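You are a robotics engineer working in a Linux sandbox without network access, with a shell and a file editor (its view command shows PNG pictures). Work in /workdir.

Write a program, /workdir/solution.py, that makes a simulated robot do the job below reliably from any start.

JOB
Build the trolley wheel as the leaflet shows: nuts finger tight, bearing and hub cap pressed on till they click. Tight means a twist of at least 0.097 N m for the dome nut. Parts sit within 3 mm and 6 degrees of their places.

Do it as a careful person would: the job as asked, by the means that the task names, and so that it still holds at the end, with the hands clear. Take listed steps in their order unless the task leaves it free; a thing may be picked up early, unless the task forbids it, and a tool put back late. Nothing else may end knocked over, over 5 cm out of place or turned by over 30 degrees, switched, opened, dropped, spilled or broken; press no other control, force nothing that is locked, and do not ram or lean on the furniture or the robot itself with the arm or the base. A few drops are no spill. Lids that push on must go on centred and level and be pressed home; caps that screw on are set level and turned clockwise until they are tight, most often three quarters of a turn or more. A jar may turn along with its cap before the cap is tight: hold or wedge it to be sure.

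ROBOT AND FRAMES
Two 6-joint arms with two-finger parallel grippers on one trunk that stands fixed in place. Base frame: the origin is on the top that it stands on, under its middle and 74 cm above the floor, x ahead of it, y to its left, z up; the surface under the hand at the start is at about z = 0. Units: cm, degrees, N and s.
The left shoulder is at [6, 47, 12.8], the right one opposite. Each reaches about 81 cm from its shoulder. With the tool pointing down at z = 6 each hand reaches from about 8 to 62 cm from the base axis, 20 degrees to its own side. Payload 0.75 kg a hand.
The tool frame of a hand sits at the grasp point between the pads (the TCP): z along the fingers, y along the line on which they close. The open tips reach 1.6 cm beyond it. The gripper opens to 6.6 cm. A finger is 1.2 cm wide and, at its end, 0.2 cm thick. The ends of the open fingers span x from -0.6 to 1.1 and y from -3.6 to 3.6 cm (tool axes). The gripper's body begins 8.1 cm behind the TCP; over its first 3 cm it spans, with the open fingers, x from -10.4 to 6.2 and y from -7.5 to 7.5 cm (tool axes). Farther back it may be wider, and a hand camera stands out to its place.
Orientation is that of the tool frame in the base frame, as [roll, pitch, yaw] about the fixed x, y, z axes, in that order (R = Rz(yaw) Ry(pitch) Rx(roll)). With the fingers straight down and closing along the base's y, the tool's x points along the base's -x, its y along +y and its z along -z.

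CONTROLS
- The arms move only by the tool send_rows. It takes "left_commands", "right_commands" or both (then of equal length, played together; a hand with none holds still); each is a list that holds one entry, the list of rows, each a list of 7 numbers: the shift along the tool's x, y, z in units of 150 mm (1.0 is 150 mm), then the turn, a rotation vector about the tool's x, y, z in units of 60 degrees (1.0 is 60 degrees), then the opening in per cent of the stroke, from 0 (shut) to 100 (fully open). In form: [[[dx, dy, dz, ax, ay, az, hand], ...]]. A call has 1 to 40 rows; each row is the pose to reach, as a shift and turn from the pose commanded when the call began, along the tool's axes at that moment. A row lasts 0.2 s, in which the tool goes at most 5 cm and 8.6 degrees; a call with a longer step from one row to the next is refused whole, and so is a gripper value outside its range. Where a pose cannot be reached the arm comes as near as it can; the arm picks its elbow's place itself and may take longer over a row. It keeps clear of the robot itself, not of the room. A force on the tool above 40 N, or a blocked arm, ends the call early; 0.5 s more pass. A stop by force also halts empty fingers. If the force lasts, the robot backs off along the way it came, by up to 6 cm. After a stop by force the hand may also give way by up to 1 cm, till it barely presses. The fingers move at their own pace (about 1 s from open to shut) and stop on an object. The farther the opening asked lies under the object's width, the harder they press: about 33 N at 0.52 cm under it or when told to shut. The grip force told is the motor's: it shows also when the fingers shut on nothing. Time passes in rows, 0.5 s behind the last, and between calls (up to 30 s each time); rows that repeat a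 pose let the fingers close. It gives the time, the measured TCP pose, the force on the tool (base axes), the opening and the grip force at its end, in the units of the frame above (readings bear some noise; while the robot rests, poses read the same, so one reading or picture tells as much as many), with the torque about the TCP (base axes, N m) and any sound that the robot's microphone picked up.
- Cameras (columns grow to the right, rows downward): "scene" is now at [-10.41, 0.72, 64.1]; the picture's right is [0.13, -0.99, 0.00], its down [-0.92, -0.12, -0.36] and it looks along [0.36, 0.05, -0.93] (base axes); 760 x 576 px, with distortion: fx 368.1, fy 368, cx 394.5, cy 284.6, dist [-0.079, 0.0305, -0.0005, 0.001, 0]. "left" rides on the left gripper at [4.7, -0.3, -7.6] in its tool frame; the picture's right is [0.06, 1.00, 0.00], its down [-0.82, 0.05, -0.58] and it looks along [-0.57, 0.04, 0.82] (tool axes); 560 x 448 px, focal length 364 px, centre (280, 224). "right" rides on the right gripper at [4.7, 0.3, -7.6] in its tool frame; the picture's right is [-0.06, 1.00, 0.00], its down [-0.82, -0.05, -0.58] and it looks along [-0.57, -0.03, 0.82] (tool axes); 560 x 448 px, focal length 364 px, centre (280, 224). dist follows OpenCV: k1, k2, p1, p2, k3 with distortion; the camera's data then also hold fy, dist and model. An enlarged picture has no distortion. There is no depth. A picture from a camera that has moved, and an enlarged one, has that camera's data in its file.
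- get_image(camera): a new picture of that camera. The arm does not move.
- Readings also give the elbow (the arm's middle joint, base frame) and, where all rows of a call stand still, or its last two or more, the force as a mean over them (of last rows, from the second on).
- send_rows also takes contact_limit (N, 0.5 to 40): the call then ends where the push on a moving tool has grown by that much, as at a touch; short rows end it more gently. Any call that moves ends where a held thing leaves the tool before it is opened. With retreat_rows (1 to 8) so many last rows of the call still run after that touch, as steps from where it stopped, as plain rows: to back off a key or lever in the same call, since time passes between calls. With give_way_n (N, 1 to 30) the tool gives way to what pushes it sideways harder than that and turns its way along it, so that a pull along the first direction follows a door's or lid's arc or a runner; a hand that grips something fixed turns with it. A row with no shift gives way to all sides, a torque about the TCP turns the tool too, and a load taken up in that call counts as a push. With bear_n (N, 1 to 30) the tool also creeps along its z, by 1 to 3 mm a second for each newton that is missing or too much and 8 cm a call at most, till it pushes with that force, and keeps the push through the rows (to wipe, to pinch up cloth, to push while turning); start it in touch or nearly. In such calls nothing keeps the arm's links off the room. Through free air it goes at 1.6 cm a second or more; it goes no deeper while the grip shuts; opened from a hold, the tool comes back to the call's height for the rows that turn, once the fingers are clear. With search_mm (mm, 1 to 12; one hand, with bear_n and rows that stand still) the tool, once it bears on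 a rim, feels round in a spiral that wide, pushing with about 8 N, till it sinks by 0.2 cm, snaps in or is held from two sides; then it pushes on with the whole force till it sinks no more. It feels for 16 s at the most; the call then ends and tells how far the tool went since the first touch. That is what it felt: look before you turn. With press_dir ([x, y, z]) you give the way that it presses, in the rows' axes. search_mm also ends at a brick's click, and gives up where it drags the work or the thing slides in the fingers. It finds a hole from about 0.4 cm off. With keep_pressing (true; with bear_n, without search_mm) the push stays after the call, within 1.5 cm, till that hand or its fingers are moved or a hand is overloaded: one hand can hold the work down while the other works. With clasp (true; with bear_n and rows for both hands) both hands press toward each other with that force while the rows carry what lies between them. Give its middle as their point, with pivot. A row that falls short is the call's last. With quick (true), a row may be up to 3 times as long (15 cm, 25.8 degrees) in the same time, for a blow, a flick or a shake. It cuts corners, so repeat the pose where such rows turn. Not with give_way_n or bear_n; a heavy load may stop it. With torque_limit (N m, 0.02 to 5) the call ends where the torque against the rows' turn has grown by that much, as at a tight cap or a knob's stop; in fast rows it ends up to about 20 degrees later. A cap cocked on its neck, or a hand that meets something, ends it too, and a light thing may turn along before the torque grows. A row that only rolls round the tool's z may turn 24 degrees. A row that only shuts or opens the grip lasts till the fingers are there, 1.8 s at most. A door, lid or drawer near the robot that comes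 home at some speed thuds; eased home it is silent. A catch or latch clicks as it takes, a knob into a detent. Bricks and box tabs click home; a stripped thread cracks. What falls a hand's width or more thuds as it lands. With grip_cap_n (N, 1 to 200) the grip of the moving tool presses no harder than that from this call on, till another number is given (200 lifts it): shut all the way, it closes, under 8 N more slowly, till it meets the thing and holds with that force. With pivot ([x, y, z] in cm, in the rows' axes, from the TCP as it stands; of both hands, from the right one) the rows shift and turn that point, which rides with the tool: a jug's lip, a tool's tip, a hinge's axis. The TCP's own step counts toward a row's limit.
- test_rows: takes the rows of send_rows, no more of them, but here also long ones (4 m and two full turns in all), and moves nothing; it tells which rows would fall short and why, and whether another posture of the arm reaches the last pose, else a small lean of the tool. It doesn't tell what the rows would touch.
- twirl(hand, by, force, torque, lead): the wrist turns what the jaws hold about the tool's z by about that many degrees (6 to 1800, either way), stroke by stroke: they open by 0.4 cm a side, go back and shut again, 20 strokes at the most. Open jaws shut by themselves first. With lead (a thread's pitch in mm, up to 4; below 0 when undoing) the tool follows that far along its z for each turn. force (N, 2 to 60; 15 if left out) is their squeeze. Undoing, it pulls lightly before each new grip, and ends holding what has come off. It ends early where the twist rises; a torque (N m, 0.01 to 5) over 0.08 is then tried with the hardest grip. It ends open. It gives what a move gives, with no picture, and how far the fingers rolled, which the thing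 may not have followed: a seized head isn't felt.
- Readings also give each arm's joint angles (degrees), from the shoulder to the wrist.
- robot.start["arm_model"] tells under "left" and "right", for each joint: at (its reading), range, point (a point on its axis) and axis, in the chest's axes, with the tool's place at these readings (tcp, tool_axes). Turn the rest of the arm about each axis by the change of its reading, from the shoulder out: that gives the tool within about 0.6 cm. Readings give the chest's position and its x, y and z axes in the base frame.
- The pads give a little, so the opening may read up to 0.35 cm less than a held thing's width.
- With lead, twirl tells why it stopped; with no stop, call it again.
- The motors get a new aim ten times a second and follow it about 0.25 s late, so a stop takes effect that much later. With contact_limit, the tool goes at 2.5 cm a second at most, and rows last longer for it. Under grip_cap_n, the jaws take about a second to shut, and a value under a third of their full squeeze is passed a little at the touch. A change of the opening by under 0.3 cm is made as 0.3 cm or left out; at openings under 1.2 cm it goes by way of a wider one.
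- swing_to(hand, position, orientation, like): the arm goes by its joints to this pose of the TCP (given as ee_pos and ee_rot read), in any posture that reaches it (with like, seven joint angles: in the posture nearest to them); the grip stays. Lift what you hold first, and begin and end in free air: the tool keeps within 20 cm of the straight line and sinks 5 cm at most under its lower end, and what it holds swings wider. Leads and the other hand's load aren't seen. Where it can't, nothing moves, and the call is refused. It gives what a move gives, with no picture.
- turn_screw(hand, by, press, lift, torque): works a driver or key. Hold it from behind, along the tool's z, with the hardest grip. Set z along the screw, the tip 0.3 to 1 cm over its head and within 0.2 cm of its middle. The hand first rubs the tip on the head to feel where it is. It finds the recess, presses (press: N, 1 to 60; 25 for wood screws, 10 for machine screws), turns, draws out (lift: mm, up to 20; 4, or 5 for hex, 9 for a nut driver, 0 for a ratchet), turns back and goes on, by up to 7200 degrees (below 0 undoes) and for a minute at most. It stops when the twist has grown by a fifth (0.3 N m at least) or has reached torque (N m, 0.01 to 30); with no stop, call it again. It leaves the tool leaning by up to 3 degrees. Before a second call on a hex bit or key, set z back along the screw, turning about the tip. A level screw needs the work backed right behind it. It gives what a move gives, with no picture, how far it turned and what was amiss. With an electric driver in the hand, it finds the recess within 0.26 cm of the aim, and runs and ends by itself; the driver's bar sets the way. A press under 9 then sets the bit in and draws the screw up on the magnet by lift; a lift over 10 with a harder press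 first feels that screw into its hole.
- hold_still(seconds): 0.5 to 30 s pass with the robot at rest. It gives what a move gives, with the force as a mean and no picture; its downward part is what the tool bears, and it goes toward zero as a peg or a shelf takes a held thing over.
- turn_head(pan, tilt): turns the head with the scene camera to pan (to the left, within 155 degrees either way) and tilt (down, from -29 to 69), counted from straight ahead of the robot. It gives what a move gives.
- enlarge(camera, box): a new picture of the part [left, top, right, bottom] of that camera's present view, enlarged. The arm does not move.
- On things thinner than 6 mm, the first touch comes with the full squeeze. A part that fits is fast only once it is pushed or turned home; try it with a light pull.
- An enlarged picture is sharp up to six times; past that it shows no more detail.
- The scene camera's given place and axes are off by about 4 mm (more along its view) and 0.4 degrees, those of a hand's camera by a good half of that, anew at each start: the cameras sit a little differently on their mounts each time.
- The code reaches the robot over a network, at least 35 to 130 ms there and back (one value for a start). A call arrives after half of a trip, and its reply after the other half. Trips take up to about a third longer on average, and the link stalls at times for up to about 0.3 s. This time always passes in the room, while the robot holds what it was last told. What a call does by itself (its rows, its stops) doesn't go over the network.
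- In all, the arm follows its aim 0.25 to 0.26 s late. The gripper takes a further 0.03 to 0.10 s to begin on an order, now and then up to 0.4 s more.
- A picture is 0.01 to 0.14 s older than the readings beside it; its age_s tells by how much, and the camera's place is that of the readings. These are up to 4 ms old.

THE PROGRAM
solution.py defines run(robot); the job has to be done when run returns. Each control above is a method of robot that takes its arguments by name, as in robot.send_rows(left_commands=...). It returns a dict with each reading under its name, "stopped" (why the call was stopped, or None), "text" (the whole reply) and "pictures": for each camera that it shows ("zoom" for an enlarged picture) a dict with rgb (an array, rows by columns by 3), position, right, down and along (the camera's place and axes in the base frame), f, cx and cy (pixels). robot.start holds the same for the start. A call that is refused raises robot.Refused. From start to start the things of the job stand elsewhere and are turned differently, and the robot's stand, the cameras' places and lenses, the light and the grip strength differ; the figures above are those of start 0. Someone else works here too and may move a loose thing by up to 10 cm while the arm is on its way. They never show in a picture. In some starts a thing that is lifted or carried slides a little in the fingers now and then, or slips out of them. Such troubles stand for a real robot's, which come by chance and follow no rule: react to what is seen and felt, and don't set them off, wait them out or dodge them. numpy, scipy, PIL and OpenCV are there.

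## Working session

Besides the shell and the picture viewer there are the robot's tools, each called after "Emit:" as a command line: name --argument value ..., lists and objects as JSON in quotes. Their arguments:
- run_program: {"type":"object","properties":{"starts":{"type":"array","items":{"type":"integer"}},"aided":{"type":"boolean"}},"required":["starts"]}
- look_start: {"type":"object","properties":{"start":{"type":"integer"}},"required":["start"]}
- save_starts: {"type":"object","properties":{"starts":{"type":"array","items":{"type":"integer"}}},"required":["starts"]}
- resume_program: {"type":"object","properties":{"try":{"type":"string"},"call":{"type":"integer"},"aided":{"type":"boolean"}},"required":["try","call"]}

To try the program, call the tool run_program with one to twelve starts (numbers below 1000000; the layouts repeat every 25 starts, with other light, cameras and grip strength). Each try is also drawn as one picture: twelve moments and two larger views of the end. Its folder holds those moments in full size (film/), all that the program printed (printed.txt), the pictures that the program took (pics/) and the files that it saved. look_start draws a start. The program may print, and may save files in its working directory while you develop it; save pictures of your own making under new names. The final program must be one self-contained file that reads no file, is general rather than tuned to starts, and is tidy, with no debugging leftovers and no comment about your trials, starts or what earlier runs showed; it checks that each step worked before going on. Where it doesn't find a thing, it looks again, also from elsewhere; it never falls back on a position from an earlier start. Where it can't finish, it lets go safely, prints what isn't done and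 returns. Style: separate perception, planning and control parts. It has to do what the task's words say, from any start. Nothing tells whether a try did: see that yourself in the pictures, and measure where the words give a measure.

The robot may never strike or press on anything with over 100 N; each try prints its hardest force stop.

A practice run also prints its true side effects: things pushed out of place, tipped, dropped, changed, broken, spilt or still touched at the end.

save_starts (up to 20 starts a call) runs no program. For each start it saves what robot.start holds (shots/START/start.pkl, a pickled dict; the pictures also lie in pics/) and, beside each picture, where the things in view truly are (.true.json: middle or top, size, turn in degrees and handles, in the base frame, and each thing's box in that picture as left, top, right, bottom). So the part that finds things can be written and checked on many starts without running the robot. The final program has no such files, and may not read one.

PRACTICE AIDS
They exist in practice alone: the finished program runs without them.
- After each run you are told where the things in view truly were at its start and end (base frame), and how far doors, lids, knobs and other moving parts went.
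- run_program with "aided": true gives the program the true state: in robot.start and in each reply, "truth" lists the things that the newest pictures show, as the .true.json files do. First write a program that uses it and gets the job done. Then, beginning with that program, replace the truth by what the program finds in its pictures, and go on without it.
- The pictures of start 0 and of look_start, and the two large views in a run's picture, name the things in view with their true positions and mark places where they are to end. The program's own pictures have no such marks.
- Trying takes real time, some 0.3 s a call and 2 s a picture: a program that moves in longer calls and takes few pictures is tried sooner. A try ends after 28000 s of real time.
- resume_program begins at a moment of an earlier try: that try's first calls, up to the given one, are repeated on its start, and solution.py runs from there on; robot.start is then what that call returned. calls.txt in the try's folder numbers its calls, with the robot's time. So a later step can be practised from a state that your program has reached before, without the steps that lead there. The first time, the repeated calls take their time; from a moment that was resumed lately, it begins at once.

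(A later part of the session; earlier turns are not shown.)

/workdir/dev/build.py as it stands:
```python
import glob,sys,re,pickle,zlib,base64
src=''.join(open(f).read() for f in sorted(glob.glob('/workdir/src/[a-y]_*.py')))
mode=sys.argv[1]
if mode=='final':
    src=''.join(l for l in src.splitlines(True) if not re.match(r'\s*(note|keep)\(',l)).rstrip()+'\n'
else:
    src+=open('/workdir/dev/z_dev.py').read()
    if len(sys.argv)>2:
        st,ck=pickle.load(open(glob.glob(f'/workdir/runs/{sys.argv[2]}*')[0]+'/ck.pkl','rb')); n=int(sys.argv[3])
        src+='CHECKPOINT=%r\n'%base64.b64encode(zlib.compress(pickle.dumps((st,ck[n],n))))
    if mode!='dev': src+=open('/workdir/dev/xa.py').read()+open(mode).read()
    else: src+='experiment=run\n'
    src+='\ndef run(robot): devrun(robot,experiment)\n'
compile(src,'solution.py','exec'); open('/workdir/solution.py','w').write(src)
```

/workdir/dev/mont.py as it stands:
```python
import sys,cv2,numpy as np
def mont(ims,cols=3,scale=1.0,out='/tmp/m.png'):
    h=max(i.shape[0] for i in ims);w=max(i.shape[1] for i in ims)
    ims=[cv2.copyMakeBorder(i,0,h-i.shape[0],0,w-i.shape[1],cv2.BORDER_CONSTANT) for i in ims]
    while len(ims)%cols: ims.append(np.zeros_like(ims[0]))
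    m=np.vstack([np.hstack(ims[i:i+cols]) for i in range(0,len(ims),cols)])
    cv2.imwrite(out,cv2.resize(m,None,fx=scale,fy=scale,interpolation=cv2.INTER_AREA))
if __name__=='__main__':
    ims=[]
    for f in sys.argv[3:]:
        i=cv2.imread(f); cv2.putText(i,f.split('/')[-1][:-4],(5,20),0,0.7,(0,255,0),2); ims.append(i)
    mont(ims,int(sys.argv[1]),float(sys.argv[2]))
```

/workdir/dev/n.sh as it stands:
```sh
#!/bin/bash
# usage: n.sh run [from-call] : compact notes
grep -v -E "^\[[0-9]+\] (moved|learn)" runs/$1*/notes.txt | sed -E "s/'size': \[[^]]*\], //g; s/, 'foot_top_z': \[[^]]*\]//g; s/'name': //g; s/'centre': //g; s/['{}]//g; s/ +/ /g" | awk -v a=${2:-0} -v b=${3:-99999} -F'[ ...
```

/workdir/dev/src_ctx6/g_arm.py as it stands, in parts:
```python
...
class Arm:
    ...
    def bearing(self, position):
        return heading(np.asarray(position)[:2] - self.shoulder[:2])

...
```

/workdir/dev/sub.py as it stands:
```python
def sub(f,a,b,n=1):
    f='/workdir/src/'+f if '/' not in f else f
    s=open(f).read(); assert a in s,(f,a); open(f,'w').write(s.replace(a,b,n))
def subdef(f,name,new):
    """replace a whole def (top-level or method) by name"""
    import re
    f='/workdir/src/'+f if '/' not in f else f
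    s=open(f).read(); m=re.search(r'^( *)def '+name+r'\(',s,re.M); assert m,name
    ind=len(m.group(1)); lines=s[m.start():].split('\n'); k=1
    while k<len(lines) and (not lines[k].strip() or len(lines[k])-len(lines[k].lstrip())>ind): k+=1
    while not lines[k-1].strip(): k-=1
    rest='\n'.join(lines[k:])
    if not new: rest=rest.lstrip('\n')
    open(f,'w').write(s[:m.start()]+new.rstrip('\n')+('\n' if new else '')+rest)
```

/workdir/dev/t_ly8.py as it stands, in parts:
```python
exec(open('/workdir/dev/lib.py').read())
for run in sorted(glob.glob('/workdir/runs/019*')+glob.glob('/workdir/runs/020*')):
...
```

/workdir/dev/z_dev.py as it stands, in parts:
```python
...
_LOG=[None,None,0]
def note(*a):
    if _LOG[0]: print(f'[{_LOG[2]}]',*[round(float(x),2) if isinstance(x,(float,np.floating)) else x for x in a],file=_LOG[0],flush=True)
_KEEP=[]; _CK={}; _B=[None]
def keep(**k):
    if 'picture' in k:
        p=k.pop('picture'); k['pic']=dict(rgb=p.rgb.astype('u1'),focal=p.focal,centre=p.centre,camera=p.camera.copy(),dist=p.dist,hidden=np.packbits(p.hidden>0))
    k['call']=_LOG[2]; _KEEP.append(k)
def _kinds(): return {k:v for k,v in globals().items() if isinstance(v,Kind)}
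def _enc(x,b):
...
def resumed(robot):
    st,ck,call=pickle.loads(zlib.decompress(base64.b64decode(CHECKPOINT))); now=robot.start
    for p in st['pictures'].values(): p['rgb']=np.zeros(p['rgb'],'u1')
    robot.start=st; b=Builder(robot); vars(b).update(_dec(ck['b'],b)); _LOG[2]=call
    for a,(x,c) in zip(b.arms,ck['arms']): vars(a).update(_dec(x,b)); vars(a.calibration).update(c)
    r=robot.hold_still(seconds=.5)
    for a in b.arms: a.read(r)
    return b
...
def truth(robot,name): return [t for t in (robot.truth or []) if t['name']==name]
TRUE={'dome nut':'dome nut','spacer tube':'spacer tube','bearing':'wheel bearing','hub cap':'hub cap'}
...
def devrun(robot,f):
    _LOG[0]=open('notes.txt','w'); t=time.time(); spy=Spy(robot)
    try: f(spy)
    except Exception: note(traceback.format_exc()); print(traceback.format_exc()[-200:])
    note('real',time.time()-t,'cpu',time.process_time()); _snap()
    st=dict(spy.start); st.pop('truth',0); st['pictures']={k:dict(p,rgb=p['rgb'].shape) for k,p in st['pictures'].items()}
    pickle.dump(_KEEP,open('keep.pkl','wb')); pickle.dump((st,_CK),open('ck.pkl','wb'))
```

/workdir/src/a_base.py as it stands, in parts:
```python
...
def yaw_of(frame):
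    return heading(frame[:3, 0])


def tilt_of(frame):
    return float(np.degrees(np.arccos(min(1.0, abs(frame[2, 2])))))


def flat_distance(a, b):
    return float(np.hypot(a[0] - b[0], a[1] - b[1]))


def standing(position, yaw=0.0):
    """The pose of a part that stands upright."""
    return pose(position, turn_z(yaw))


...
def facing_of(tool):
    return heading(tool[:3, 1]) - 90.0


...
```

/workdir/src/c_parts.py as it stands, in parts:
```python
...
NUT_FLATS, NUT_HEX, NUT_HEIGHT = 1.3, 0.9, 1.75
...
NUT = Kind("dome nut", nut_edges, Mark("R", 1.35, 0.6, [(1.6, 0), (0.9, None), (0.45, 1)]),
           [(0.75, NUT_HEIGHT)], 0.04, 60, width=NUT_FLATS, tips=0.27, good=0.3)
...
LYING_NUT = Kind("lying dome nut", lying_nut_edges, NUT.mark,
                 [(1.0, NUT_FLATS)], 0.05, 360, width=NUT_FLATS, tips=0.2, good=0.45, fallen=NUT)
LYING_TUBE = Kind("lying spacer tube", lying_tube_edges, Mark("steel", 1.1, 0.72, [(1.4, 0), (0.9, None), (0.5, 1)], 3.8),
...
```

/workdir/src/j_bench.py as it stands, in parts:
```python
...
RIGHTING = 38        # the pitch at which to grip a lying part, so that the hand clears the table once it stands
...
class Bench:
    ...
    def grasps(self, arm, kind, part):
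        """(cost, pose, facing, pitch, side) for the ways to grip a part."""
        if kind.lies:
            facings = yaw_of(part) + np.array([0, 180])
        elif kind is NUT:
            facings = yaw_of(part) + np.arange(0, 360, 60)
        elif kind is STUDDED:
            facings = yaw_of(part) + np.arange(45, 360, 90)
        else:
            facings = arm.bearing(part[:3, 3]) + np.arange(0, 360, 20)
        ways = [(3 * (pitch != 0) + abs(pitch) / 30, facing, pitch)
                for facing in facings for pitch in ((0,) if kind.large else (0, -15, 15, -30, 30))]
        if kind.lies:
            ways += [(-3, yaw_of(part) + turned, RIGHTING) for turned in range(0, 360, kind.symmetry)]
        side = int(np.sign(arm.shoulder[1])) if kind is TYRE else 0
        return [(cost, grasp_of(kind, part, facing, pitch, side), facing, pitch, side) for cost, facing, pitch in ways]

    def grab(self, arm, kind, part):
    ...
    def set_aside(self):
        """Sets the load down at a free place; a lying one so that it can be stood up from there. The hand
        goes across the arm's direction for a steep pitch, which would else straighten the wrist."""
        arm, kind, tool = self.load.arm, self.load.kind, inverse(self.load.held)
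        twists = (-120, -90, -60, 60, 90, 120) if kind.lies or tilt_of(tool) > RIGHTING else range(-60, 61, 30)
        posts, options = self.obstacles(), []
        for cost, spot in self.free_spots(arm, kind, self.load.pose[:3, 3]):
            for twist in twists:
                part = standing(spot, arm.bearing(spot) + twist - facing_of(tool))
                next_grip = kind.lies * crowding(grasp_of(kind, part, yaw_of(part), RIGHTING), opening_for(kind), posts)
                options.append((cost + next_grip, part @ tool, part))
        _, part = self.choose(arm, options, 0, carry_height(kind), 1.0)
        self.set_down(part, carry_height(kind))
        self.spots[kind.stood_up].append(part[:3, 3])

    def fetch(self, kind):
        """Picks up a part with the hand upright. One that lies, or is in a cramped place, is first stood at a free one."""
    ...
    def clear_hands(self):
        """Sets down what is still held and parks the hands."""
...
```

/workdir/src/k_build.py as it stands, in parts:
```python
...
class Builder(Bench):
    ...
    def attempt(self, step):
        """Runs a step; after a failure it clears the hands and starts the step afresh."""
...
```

```bash
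cd /workdir; ls runs | grep 034; for r in runs/034_*; do echo == $r; ls $r | tr '\n' ' '; echo; grep -E "FAILURE|DROP|SETDOWN|real " $r/notes.txt | cut -c1-170; done
```

```text
034_start175
034_start176
034_start177
034_start178
034_start179
034_start180
034_start181
034_start182
034_start183
034_start184
034_start185
034_start186
== runs/034_start175
calls.txt ck.pkl film film.png keep.pkl notes.txt pics printed.txt solution.py 
[59] SETDOWN studded half [16.31 -5.16 -0.01] 19 0
[158] DROP dome nut [ 13.31 -21.55  11.93]
[158] FAILURE dropped on purpose
[176] FAILURE the dome nut is no longer where it was
[435] SETDOWN lying dome nut [ 18. -20.   0.] -54 30
[455] SETDOWN dome nut [ 18. -20.   0.] 126 52
[589] DROP dome nut [ -1.82 -17.78  10.54]
[589] FAILURE dropped on purpose
[627] SETDOWN lying dome nut [  8. -18.   0.] -34 15
[647] SETDOWN dome nut [  8. -18.   0.] 146 52
[775] DROP spacer tube [ 20.86 -29.99  13.77]
[775] FAILURE dropped on purpose
[875] SETDOWN spacer tube [ 20. -20.   0.] 3 52
[1016] SETDOWN hub cap [ 14. -24.   0.] 71 15
[1087] real 4266.85 cpu 295.24
== runs/034_start176
calls.txt ck.pkl film film.png keep.pkl notes.txt pics printed.txt solution.py 
[61] SETDOWN studded half [17.63  1.3   0.02] -39 0
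[75] FAILURE the tyre is no longer where it was
[98] FAILURE the right arm was stopped: stopped in row 8 (right hand): the held thing left the tool; the commanded pose is now the measured one
[235] DROP dome nut [31.66 24.43  9.85]
[235] FAILURE dropped on purpose
[273] FAILURE the dome nut has slid in the fingers
[278] SETDOWN dome nut [10. 16.  0.] -83 0
[399] FAILURE the dome nut has slid in the fingers
[404] SETDOWN dome nut [26. 14.  0.] -59 0
[677] SETDOWN dome nut [30. 22.  0.] 14 52
[704] DROP dome nut [27.48 18.06 11.23]
[704] FAILURE dropped on purpose
[744] SETDOWN dome nut [26. 22.  0.] 9 52
[857] DROP spacer tube [19.76 22.01 14.55]
[857] FAILURE dropped on purpose
[900] SETDOWN spacer tube [14. 24.  0.] -11 52
[1058] real 4275.08 cpu 272.44
== runs/034_start177
notes.txt pics printed.txt solution.py 
[53] FAILURE the tyre is no longer where it was
[177] SETDOWN dome nut [ 12. -20.   0.] 78 15
[197] DROP dome nut [ 13.92 -16.09  11.38]
[197] FAILURE dropped on purpose
[563] SETDOWN dome nut [ 14. -14.   0.] 16 52
[596] DROP dome nut [ 14.24 -13.9    7.37]
[596] FAILURE dropped on purpose
== runs/034_start178
notes.txt pics printed.txt solution.py 
[153] SETDOWN dome nut [ 20. -26.   0.] 56 15
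[175] DROP dome nut [ 20.32 -21.42  11.21]
[175] FAILURE dropped on purpose
[386] SETDOWN dome nut [ 10. -16.   0.] 82 30
[521] SETDOWN dome nut [ 18. -16.   0.] 9 52
[543] DROP dome nut [ 18.01 -16.2    9.85]
[543] FAILURE dropped on purpose
[576] SETDOWN lying dome nut [ 18. -22.   0.] 4 0
[603] SETDOWN dome nut [ 18. -22.   0.] 124 52
[718] DROP spacer tube [ 25.59 -32.5   13.67]
[718] FAILURE dropped on purpose
== runs/034_start179
notes.txt pics printed.txt solution.py 
[137] DROP dome nut [33.38 23.29 10.48]
[137] FAILURE dropped on purpose
[266] SETDOWN lying dome nut [24. 20.  0.] 64 0
[383] SETDOWN dome nut [22. 22.  0.] -117 52
[546] DROP dome nut [30.78 15.98 11.38]
[546] FAILURE dropped on purpose
[594] SETDOWN dome nut [30. 26.  0.] 19 52
[717] DROP spacer tube [22.49 28.5  14.44]
[717] FAILURE dropped on purpose
== runs/034_start180
calls.txt ck.pkl film film.png keep.pkl notes.txt pics printed.txt solution.py 
[59] SETDOWN studded half [ 14.83 -10.32  -0.02] -35 0
[72] FAILURE the tyre is no longer where it was
[168] DROP dome nut [ 12.88 -29.86   9.85]
[168] FAILURE dropped on purpose
[509] SETDOWN lying dome nut [ 20. -26.   0.] -64 0
[533] SETDOWN lying dome nut [ 20. -26.   0.] -33 0
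[553] SETDOWN dome nut [ 20. -26.   0.] 116 52
[587] DROP dome nut [ 19.9  -25.86   7.3 ]
[587] FAILURE dropped on purpose
[624] SETDOWN dome nut [ 22. -26.   0.] 113 52
[781] DROP spacer tube [ 24.29 -34.62  14.29]
[781] FAILURE dropped on purpose
[822] SETDOWN spacer tube [ 28. -36.   0.] 87 52
[994] real 4233.23 cpu 269.05
== runs/034_start181
calls.txt ck.pkl film film.png keep.pkl notes.txt pics printed.txt solution.py 
[118] SETDOWN studded half [15.89  0.86  0.02] -31 0
[225] DROP dome nut [ 13.29 -15.56  11.9 ]
[225] FAILURE dropped on purpose
[478] SETDOWN dome nut [  6. -20.   0.] 90 15
[635] DROP dome nut [  9.32 -21.6    9.85]
[635] FAILURE dropped on purpose
[679] SETDOWN lying dome nut [ 12. -20.   0.] 17 0
[705] SETDOWN dome nut [ 12. -20.   0.] 17 52
[811] DROP spacer tube [ 27.4  -28.17  13.93]
[811] FAILURE dropped on purpose
[887] SETDOWN spacer tube [ 28. -26.   0.] -16 52
[1078] real 4466.51 cpu 299.92
== runs/034_start182
notes.txt pics printed.txt solution.py 
[138] DROP dome nut [ 16.28 -17.72  11.9 ]
[138] FAILURE dropped on purpose
[471] SETDOWN dome nut [ 18. -26.   0.] 0 52
[493] DROP dome nut [ 18.35 -21.63  11.08]
[493] FAILURE dropped on purpose
[538] SETDOWN lying dome nut [ 14. -24.   0.] -19 0
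[567] SETDOWN dome nut [ 14. -24.   0.] 130 52
[687] DROP spacer tube [ 28.1  -33.24  13.41]
[687] FAILURE dropped on purpose
== runs/034_start183
notes.txt pics printed.txt solution.py 
[144] SETDOWN dome nut [ 16. -24.   0.] 67 15
[165] DROP dome nut [ 16.14 -24.02   9.85]
[165] FAILURE dropped on purpose
[504] SETDOWN dome nut [ 14. -24.   0.] 11 52
[528] DROP dome nut [ 14.33 -24.12   9.85]
[528] FAILURE dropped on purpose
[564] SETDOWN lying dome nut [ 16. -22.   0.] 8 0
[586] SETDOWN dome nut [ 16. -22.   0.] 8 52
[689] DROP spacer tube [ 21.97 -34.98  13.18]
[689] FAILURE dropped on purpose
[765] SETDOWN bearing [  8. -18.   0.] 86 30
== runs/034_start184
calls.txt ck.pkl film film.png keep.pkl notes.txt pics printed.txt solution.py 
[141] DROP dome nut [  2.17 -26.77   9.85]
[141] FAILURE dropped on purpose
[440] FAILURE the right hand has no room there
[463] FAILURE the right hand has no room there
[485] FAILURE the right hand has no room there
[508] FAILURE the right hand has no room there
[532] FAILURE the right hand has no room there
[557] FAILURE the right hand has no room there
[565] real 1124.15 cpu 44.07
== runs/034_start185
notes.txt pics printed.txt solution.py 
[137] DROP dome nut [  9.84 -21.07  11.21]
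[137] FAILURE dropped on purpose
[170] SETDOWN dome nut [ 16. -20.   0.] 10 52
[489] DROP dome nut [ 11.16 -17.79   9.85]
[489] FAILURE dropped on purpose
[525] SETDOWN lying dome nut [ 12. -22.   0.] 16 0
[553] SETDOWN dome nut [ 12. -22.   0.] 137 52
[666] DROP spacer tube [ 30.99 -34.05  13.43]
[666] FAILURE dropped on purpose
[701] SETDOWN spacer tube [ 30. -46.   0.] 63 52
== runs/034_start186
notes.txt pics printed.txt solution.py 
[57] SETDOWN studded half [16.54  1.81  0.04] 26 0
[176] DROP dome nut [26.97 28.85 10.38]
[176] FAILURE dropped on purpose
[372] FAILURE the dome nut is no longer where it was
[414] SETDOWN dome nut [26. 26.  0.] 14 52
[453] FAILURE the left arm was stopped: stopped in row 3 (left hand): the force on the tool passed its limit at 40 N (the readings are from after the stop); the commanded
[458] SETDOWN dome nut [12. 16.  0.] -79 0
[576] DROP dome nut [12.06 15.85  7.37]
[576] FAILURE dropped on purpose
```

```bash
cd /workdir && for r in runs/034_*; do echo "$r $(stat -c %y $r/notes.txt | cut -c12-19) $(tail -1 $r/notes.txt | cut -c1-120) | $(cat $r/printed.txt | tail -2 | cut -c1-100)"; done; free -m; df -h /workdir | tail -1; du -sh runs; dev/n.sh 034_start186 436 456 | cut -c1-260
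```

```text
runs/034_start175 03:02:07 [1087] real 4266.85 cpu 295.24 | The wheel is built.
runs/034_start176 03:02:42 [1058] real 4275.08 cpu 272.44 | The wheel is built.
runs/034_start177 02:19:41 [712] step 0.38 0.26 1.22 32.3 ('nut', [17.0, -3.8, 6.1], 0, 'rel', -154, 'wheel', [18.7, -0.3], -27.0) | 
runs/034_start178 02:52:16 [772] spotted bearing 0.79 [ 9.15 -8.64  0.8 ] | 
runs/034_start179 02:52:20 [737] spotted lying spacer tube 0.73 [18.5  41.55  1.1 ] | 
runs/034_start180 03:02:01 [994] real 4233.23 cpu 269.05 | The wheel is built.
runs/034_start181 03:05:53 [1078] real 4466.51 cpu 299.92 | The wheel is built.
runs/034_start182 02:52:15 [760] GRAB bearing [ 12.76 -17.24   0.  ] 0 [([12.1, -17.1, 0.4], 0, -72.0)] | 
runs/034_start183 02:18:25 [806] started [-0.02  0.04 -0.68  0.   -0.    0.  ] ('true', array([ 0. , -0.1,  6.7]), 2) | 
runs/034_start184 02:09:44 [565] real 1124.15 cpu 44.07 | Stopped: the right hand has no room there. Not done: the dome nuts, the spacer tube, the bearing, th
runs/034_start185 02:52:15 [737] refine 0.91 129 [ 0.01 -0.02  0.03 -0.07 -0.05 -0.01] | 
runs/034_start186 02:52:15 [697] GRAB spacer tube [-5.59 34.36  1.  ] 0 [([-5.0, 34.6, 3.4], 0, 89.0)] | 
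               total        used        free      shared  buff/cache   available
Mem:            3987         377        3358          13         499        3609
Swap:              0           0           0
/dev/vda        252G   15G   67G  19% /
13G	runs
[438] locate held dome nut 0.65 17 [ 0.05 -0.02 0.04 -0.01 -0. -0. ]
[439] locate wheel 0.92 165 [16.39 1.85 0.08] 25.81 0.19
[447] refine 0.82 107 [-0.13 -0. -0.06 0.01 -0.01 -0.04]
[448] locate held dome nut 0.44 12 [-0. -0.01 -0.01 -0.01 0. -0. ]
[448] hover miss [-0.11 -0.07 -0.05] [ 0.18 -0.06 0.03] (true, array([ 0.11, -0.01, 7.2 ]), 1)
[451] refine 0.81 106 [ 0.01 0.01 0.03 0.02 -0.02 0.04]
[452] locate held dome nut 0.44 12 [-0. -0.01 -0.01 -0.01 0. -0. ]
[452] hover miss [-0. 0.08 0.09] [-0.03 -0.12 0.08] (true, array([ 0.01, -0.21, 7. ]), 1)
[453] TEXT send_rows [stopped in row 3 (left hand): the force on the tool passed its limit at 40 N (the readings are from after the stop); the commanded pose is now the measured one]
[453] force [-0.8, 2.4, -2.0] [[ 0.05 -0.21 0.19 0.01 -0.51 0.15]
[453] FAILURE the left arm was stopped: stopped in row 3 (left hand): the force on the tool passed its limit at 40 N (the readings are from after the stop); the commanded pose is now the measured one
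```

```bash
cd /workdir && dmesg 2>/dev/null | grep -i -E "oom|killed" | tail -8; ls -la runs/034_start175/keep.pkl; awk -F'[][]' '$2>=436 && $2<=459 || !/^\[[0-9]+\]/ && p {print substr($0,1,230); p=1; next} {p=0}' runs/034_start186/notes.txt
```

```text
-rw-r--r-- 1 agent agent 128471364 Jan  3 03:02 runs/034_start175/keep.pkl
[437] moved left [17.66  1.89 16.81] [0.   0.09 0.04] [ 0.13 -0.22 -0.67  0.   -0.01 -0.28] [ 29.39  28.67 -57.01   0.22  34.01 -63.54]
[438] locate held dome nut 0.65 17 [ 0.05 -0.02  0.04 -0.01 -0.   -0.  ]
[439] locate wheel 0.92 165 [16.39  1.85  0.08] 25.81 0.19
[439] learn [0.   0.   0.08] [-0.05  0.18  0.  ] 0.6
[440] moved left [14.56  5.41  9.89] [-0.12  0.02  0.11] [-0.08 -2.38  0.35 -0.1  -0.48  0.05] [  2.7   -5.35  21.97  -0.11 -17.     2.93]
[441] moved left [14.72  5.62  9.58] [-0.2  -0.06  0.1 ] [-0.43 -2.36  0.43  0.18 -0.5  -0.54] [-0.59 -0.11  0.99  0.08 -0.94 -0.47]
[442] moved left [14.66  5.56  8.18] [-0.01  0.17 -0.1 ] [ 0.02  0.17 -0.31  0.16  0.07  0.3 ] [ 0.27  1.31  0.67  0.07 -1.95  0.27]
[443] moved left [14.96  5.72  9.57] [0.04 0.04 0.08] [-0.24 -2.29 -0.77  0.19  0.13 -0.32] [-0.4  -0.94 -1.25  0.05  2.33 -0.2 ]
[444] moved left [14.73  5.35  8.42] [ 0.06 -0.05  0.14] [ 0.1   0.05  0.26  0.08 -0.4   0.09] [ 0.44  1.38  0.52  0.06 -1.88  0.49]
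[445] moved left [14.94  5.72  9.43] [ 0.02  0.03 -0.05] [-0.25 -2.32 -0.91 -0.02  0.32 -0.25] [-0.32 -1.21 -0.34 -0.04  1.6  -0.51]
[446] moved left [14.68  5.51  8.27] [ 0.01  0.12 -0.01] [ 0.08  0.25 -0.22  0.12 -0.11  0.15] [ 0.42  1.29  0.4   0.05 -1.66  0.57]
[447] refine 0.82 107 [-0.13 -0.   -0.06  0.01 -0.01 -0.04]
[448] locate held dome nut 0.44 12 [-0.   -0.01 -0.01 -0.01  0.   -0.  ]
[448] hover miss [-0.11 -0.07 -0.05] [ 0.18 -0.06  0.03] ('true', array([ 0.11, -0.01,  7.2 ]), 1)
[449] moved left [14.94  5.87  9.28] [ 0.15  0.17 -0.14] [-0.02 -2.11 -1.47 -0.15  0.78 -0.18] [-0.2  -1.03 -0.8  -0.1   1.99 -0.13]
[450] moved left [14.54  5.35  8.11] [-0.   -0.06 -0.1 ] [ 0.03 -0.12  0.15  0.08 -0.28  0.15] [ 0.64  1.48  0.36  0.05 -1.27  0.56]
[451] refine 0.81 106 [ 0.01  0.01  0.03  0.02 -0.02  0.04]
[452] locate held dome nut 0.44 12 [-0.   -0.01 -0.01 -0.01  0.   -0.  ]
[452] hover miss [-0.    0.08  0.09] [-0.03 -0.12  0.08] ('true', array([ 0.01, -0.21,  7.  ]), 1)
[453] TEXT send_rows {} ['stopped in row 3 (left hand): the force on the tool passed its limit at 40 N (the readings are from after the stop); the commanded pose is now the measured one']
[453] force [-0.8, 2.4, -2.0] [[ 0.05 -0.21  0.19  0.01 -0.51  0.15]
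 [ 0.05 -0.15  0.37 -0.04 -0.74  0.16]
 [ 0.05 -0.1   0.54 -0.09 -0.97  0.19]
 [ 0.06 -0.05  0.71 -0.13 -1.2   0.22]
 [ 0.06 -0.05  0.71 -0.13 -1.2   0.22]]
[453] FAILURE the left arm was stopped: stopped in row 3 (left hand): the force on the tool passed its limit at 40 N (the readings are from after the stop); the commanded pose is now the measured one
[458] chose 1.05 [12.   16.    1.92] -0.0 0.42
[458] SETDOWN dome nut [12. 16.  0.] -79 0
```

```bash
cd /workdir && dev/n.sh 034_start184 135 160 | cut -c1-200; echo ...; dev/n.sh 034_start184 425 445 | cut -c1-220; grep -h "force on the tool passed" runs/03[134]_*/notes.txt | wc -l;  grep -H "FAILURE.*force on the tool passed" runs/0{28,31,33,34}_*/notes.txt | cut -c1-120
```

```text
[136] grabbed dome nut [-0.01 0. 1.86] 1.21
[141] DROP dome nut [ 2.17 -26.77 9.85]
[141] FAILURE dropped on purpose
[149] chose 0.0 [18. -7.53 18.01] 0.39 0.0
[152] locate wheel 0.87 256 [18.73 -4.11 0.03] -30.64 0.15
[153] chose 0.01 [ 7.18 -27.16 9.97] 0.8 0.0
[155] locate lying dome nut 0.38 25 [ 7.17 -25.68 0.04] -3.27 0.01
[156] locate dome nut 0.78 64 [ 6.89 -25.63 -0.05] 29.51 0.06
[156] GRAB dome nut [ 6.89 -25.66 0. ] 30 [([7.0, -25.7, 0.9], 0, -90.0)]
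[157] chose 0.02 [ 6.89 -25.66 1.85] 1.87 0.0
[159] locate dome nut 0.68 56 [ 6.88 -25.67 0.02] 30.13 0.08
...
[425] chose 0.01 [ -0.32 -33.01 9.97] 1.04 0.0
[429] locate lying dome nut 0.74 49 [ -1.08 -31.7 0.3 ] 13.23 0.01
[429] locate dome nut 0.37 35 [ -1.28 -31.92 0.25] 14.18 0.01
[429] GRAB lying dome nut [ -1.12 -31.61 0. ] 13 [([-0.9, -31.8, 0.7], 90, -76.0)]
[440] FAILURE the right hand has no room there
12
runs/028_start31/notes.txt:[597] FAILURE the right arm was stopped: stopped in row 5 (right hand): the force on the tool
runs/033_start151/notes.txt:[959] FAILURE the left arm was stopped: stopped in row 5 (left hand): the force on the tool 
runs/033_start151/notes.txt:[984] FAILURE the left arm was stopped: stopped in row 6 (left hand): the force on the tool 
runs/033_start152/notes.txt:[1056] FAILURE the left arm was stopped: stopped in row 5 (left hand): the force on the tool
runs/033_start156/notes.txt:[543] FAILURE the right arm was stopped: stopped in row 5 (right hand): the force on the too
runs/033_start159/notes.txt:[775] FAILURE the right arm was stopped: stopped in row 6 (right hand): the force on the too
runs/034_start186/notes.txt:[453] FAILURE the left arm was stopped: stopped in row 3 (left hand): the force on the tool 
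```

```bash
cd /workdir && cat dev/lib.py | head -40; cat dev/xa.py | head -30; grep -c . runs/034_start184/calls.txt; sed -n 425,432p runs/034_start184/calls.txt | cut -c1-150
```

```text
import glob,pickle,sys
for _f in sorted(glob.glob('/workdir/src/[a-y]_*.py')): exec(compile(open(_f).read(),_f,'exec'))
sys.path.insert(0,'/workdir/dev')
from mont import mont
np.set_printoptions(precision=2,suppress=True,linewidth=170)
def draw(pic,place=None,edges_of=None,k=1,im=None,col=(0,255,0)):
    if im is None:
        im=pic.rgb[...,::-1].copy(); im[...,0]+=60*pic.hidden
        im=cv2.resize(np.clip(im,0,255).astype('u1'),None,fx=k,fy=k,interpolation=cv2.INTER_CUBIC)
    if place is not None:
        for e in edges_of(inverse(place)[:3,3]):
            for u in pic.project(apply(place,e.points)): cv2.circle(im,tuple(int(v) for v in np.round(((u+.5)*k-.5)*16)),12,col,-1,cv2.LINE_AA,4)
    return im
def toolpose(r,h): return pose(r[h+'_ee_pos'],Rotation.from_euler('xyz',r[h+'_ee_rot'],degrees=True).as_matrix())
def plot(x,y,c=None,title='',W=560,H=150,line=True):
    x,y=np.asarray(x,float),np.asarray(y,float); im=np.full((H,W,3),255,'u1'); lo,hi=y.min(),y.max()+1e-6
    px=45+(x-x.min())/(np.ptp(x)+1e-9)*(W-55); py=H-10-(y-lo)/(hi-lo)*(H-22)
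    for v in np.linspace(lo,hi,4):
        yy=int(H-10-(v-lo)/(hi-lo)*(H-22)); cv2.line(im,(45,yy),(W,yy),(220,220,220)); cv2.putText(im,f'{v:.2f}',(0,yy+4),0,.4,(0,0,0))
    if line: cv2.polylines(im,[np.c_[px,py].astype('i4')],False,(150,150,150))
    for i in range(len(x)): cv2.circle(im,(int(px[i]),int(py[i])),3,(0,0,0) if c is None else c[i],-1)
    cv2.putText(im,title+f' [{x.min():.1f}..{x.max():.1f}]',(60,10),0,.4,(0,100,0)); return im
def note(*a): pass
def keep(**k): pass
def unpic(d):
    p=Picture.__new__(Picture); p.rgb=d['rgb'].astype('f4'); p.height,p.width=p.rgb.shape[:2]; p.focal=d['focal'];p.centre=d['centre'];p.camera=d['camera'];p.dist=d['dist'];p._channels={}
    p.hidden=np.unpackbits(d['hidden'])[:p.height*p.width].reshape(p.height,p.width).astype('f4'); return p
def kept(run):
    K=pickle.load(open(glob.glob(f'/workdir/runs/{run}*')[0]+'/keep.pkl','rb'))
    for k in K:
        if 'pic' in k: k['pic']=unpic(k['pic'])
    return K
565
425 644.1 s test_rows
426 648.7 s send_rows
427 653.3 s send_rows
428 655.9 s send_rows
429 656.0 s enlarge
430 656.7 s test_rows
431 656.8 s test_rows
432 657.0 s test_rows
```

```bash
cd /workdir && cat > /tmp/ed.py <<'E'
import sys; sys.path.insert(0,'dev')
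from sub import *
sub('/workdir/dev/z_dev.py',"k['call']=_LOG[2]; _KEEP.append(k)","k['call']=_LOG[2]\n    with open('keep.pkl','ab') as f: pickle.dump([k],f)")
sub('/workdir/dev/z_dev.py',"pickle.dump(_KEEP,open('keep.pkl','wb')); ","")
sub('/workdir/dev/z_dev.py',"note('real',time.time()-t,'cpu',time.process_time())","note('real',time.time()-t,'cpu',time.process_time(),'MB',__import__('resource').getrusage(0).ru_maxrss//1024)")
sub('/workdir/dev/lib.py',"""    K=pickle.load(open(glob.glob(f'/workdir/runs/{run}*')[0]+'/keep.pkl','rb'))
""","""    f=open(glob.glob(f'/workdir/runs/{run}*')[0]+'/keep.pkl','rb'); K=[]
    while f.peek(1): K+=pickle.load(f)
""")
sub('c_parts.py','[(1.0, NUT_FLATS)], 0.05, 360, width=NUT_FLATS,','[(1.0, NUT_FLATS)], 0.05, 360, width=1.5,')
sub('j_bench.py','''            ways += [(-3, yaw_of(part) + turned, RIGHTING) for turned in range(0, 360, kind.symmetry)]
''','''            ways += [(-3, yaw_of(part) + turned, RIGHTING) for turned in range(0, 360, kind.symmetry)]
        if kind is LYING_NUT:
            ways += [(4 + abs(pitch) / 30, yaw_of(part) + across, pitch) for across in (-90, 90) for pitch in (0, -15, 15)]
''')
sub('j_bench.py','part = standing(spot, arm.bearing(spot) + twist - facing_of(tool))','part = standing(spot, arm.bearing(spot) + twist - (0 if kind.lies else facing_of(tool)))')
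E
python3 /tmp/ed.py; cat > dev/x13.py <<'E'
exec_x12=None
class Logger(Builder):
    def grab(self,arm,kind,part):
        note('GRAB',kind.name,part[:3,3],round(yaw_of(part)),[(t['centre'],t['tilt'],t['yaw']) for t in truth(self.robot,TRUE.get(kind.stood_up.name,'')) if flat_distance(t['centre'],part[:3,3])<3])
        return Builder.grab(self,arm,kind,part)
    def set_down(self,part,height):
        note('SETDOWN',self.load.kind.name,part[:3,3],round(yaw_of(part)),round(tilt_of(self.load.held)))
        return Builder.set_down(self,part,height)
def experiment(robot):
    b=resumed(robot); b.__class__=Logger
    b.attempt(lambda: b.fetch(NUT)); b.clear_hands()
E
python3 dev/build.py dev/x13.py 034_start184 429; grep -n "429\]\|44[0-9]\]" runs/034_start184/notes.txt | head -5; python3 - <<'E'
import pickle
st,ck=pickle.load(open('/workdir/runs/034_start184/ck.pkl','rb'))
for n in (424,429,440,441): print(n,ck[n]['b']['spots'][('K','NUT')])
E
```

```text
378:[429] locate lying dome nut 0.74 49 [ -1.08 -31.7    0.3 ] 13.23 0.01
379:[429] locate dome nut 0.37 35 [ -1.28 -31.92   0.25] 14.18 0.01
380:[429] learn [0.  0.  0.3] [ 0.   -0.01  0.  ] 0.3
381:[429] GRAB lying dome nut [ -1.12 -31.61   0.  ] 13 [([-0.9, -31.8, 0.7], 90, -76.0)]
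382:[440] FAILURE the right hand has no room there
424 []
429 [array([-1.12479921e+00, -3.16098403e+01,  6.66133815e-16])]
440 [array([-1.12479921e+00, -3.16098403e+01,  6.66133815e-16])]
441 [array([-1.12479921e+00, -3.16098403e+01,  6.66133815e-16])]
```

Emit:
resume_program --try "034_start184" --call 429 --aided true

```text
start 184: the program ran to its end; ended at 764 s after 69 calls; force stops 0; side effects: none; picture: runs/035_start184/film.png
truly, at the start (base frame, cm): studded rim half middle [18.7, -4.0, 3.0], turned -30.0 degrees; trolley tyre middle [15.0, 26.6, 2.5], turned -64.0 degrees; outer rim half middle [28.3, -22.3, 2.0], turned -32.0 degrees; spacer tube middle [30.5, -34.7, 3.4], turned -90.0 degrees; dome nut middle [9.9, -22.5, 0.9], turned -93.0 degrees; dome nut middle [7.0, -25.7, 0.9], turned -90.0 degrees; dome nut middle [2.2, -26.8, 0.9], turned -70.0 degrees; dome nut middle [3.3, -16.8, 0.9], turned -57.0 degrees; wheel bearing middle [7.9, -15.5, 0.4], turned -75.0 degrees; hub cap middle [12.1, -30.9, 0.7], turned -108.0 degrees; peg block middle [30.5, -34.7, 1.2], turned -90.0 degrees; leaflet middle [47.8, 13.9, 13.3], turned -94.0 degrees
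truly, at the end (base frame, cm): studded rim half middle [18.5, -4.0, 3.0], turned -31.0 degrees; trolley tyre middle [18.4, -3.9, 2.6], turned -90.0 degrees; outer rim half middle [18.5, -3.9, 4.6], turned -32.0 degrees; spacer tube middle [30.5, -34.7, 3.4], turned -90.0 degrees; dome nut middle [15.1, -1.9, 6.1], turned 44.0 degrees; dome nut middle [21.8, -6.0, 6.1], turned 12.0 degrees; dome nut middle [6.0, -22.0, 0.9], turned 30.0 degrees; dome nut middle [20.5, -0.6, 6.1], turned 13.0 degrees; wheel bearing middle [7.9, -15.5, 0.4], turned -75.0 degrees; hub cap middle [12.1, -30.9, 0.7], turned -108.0 degrees; peg block middle [30.5, -34.7, 1.2], turned -90.0 degrees; leaflet middle [47.8, 13.9, 13.3], turned -94.0 degrees
```

```bash
cd /workdir && grep -E "GRAB|SETDOWN|grabbed|FAIL|chose|real" runs/035_start184/notes.txt | cut -c1-160
```

```text
[431] chose 0.01 [ -0.31 -32.71   9.97] 1.02 0.0
[433] GRAB lying dome nut [ -1.1  -31.64   0.  ] 12 [([-0.9, -31.8, 0.7], 90, -76.0)]
[437] chose 4.15 [ -1.16 -31.35   1.78] -13.06 0.0
[445] grabbed lying dome nut [0.28 0.   1.77] 1.62
[447] chose 1.19 [  6.   -21.72   1.77] -0.26 0.07
[447] SETDOWN lying dome nut [  6. -22.   0.] 0 0
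[452] chose 0.01 [  6.28 -23.35   9.97] 0.68 0.0
[454] GRAB lying dome nut [  6.05 -22.     0.  ] -1 [([6.0, -22.0, 0.7], 90, -91.0)]
[455] chose -2.02 [  6.98 -22.01   1.48] -88.45 38.0
[463] grabbed lying dome nut [-0.14  0.    1.72] 1.35
[465] chose 0.75 [  6.69 -22.39   1.83] 61.6 51.91
[465] SETDOWN dome nut [  6. -22.   0.] 150 52
[473] chose 0.01 [  6.28 -23.35   9.97] 0.68 0.0
[477] GRAB dome nut [  5.91 -21.85   0.  ] 26 [([5.9, -21.9, 0.9], 0, 27.0)]
[478] chose 0.05 [  5.91 -21.85   1.85] -4.09 0.0
[486] grabbed dome nut [-0.01  0.    1.82] 1.22
[492] chose 0.01 [  5.99 -22.01   1.82] -0.02 0.23
[492] SETDOWN dome nut [  6. -22.   0.] 90 0
[498] real 100.39 cpu 5.44 MB 116
```

```bash
cd /workdir && rm -rf runs/0[0-2]*/pics runs/03[0-3]*/pics; python3 dev/build.py dev && du -sh runs
```

```text
8.6G	runs
```

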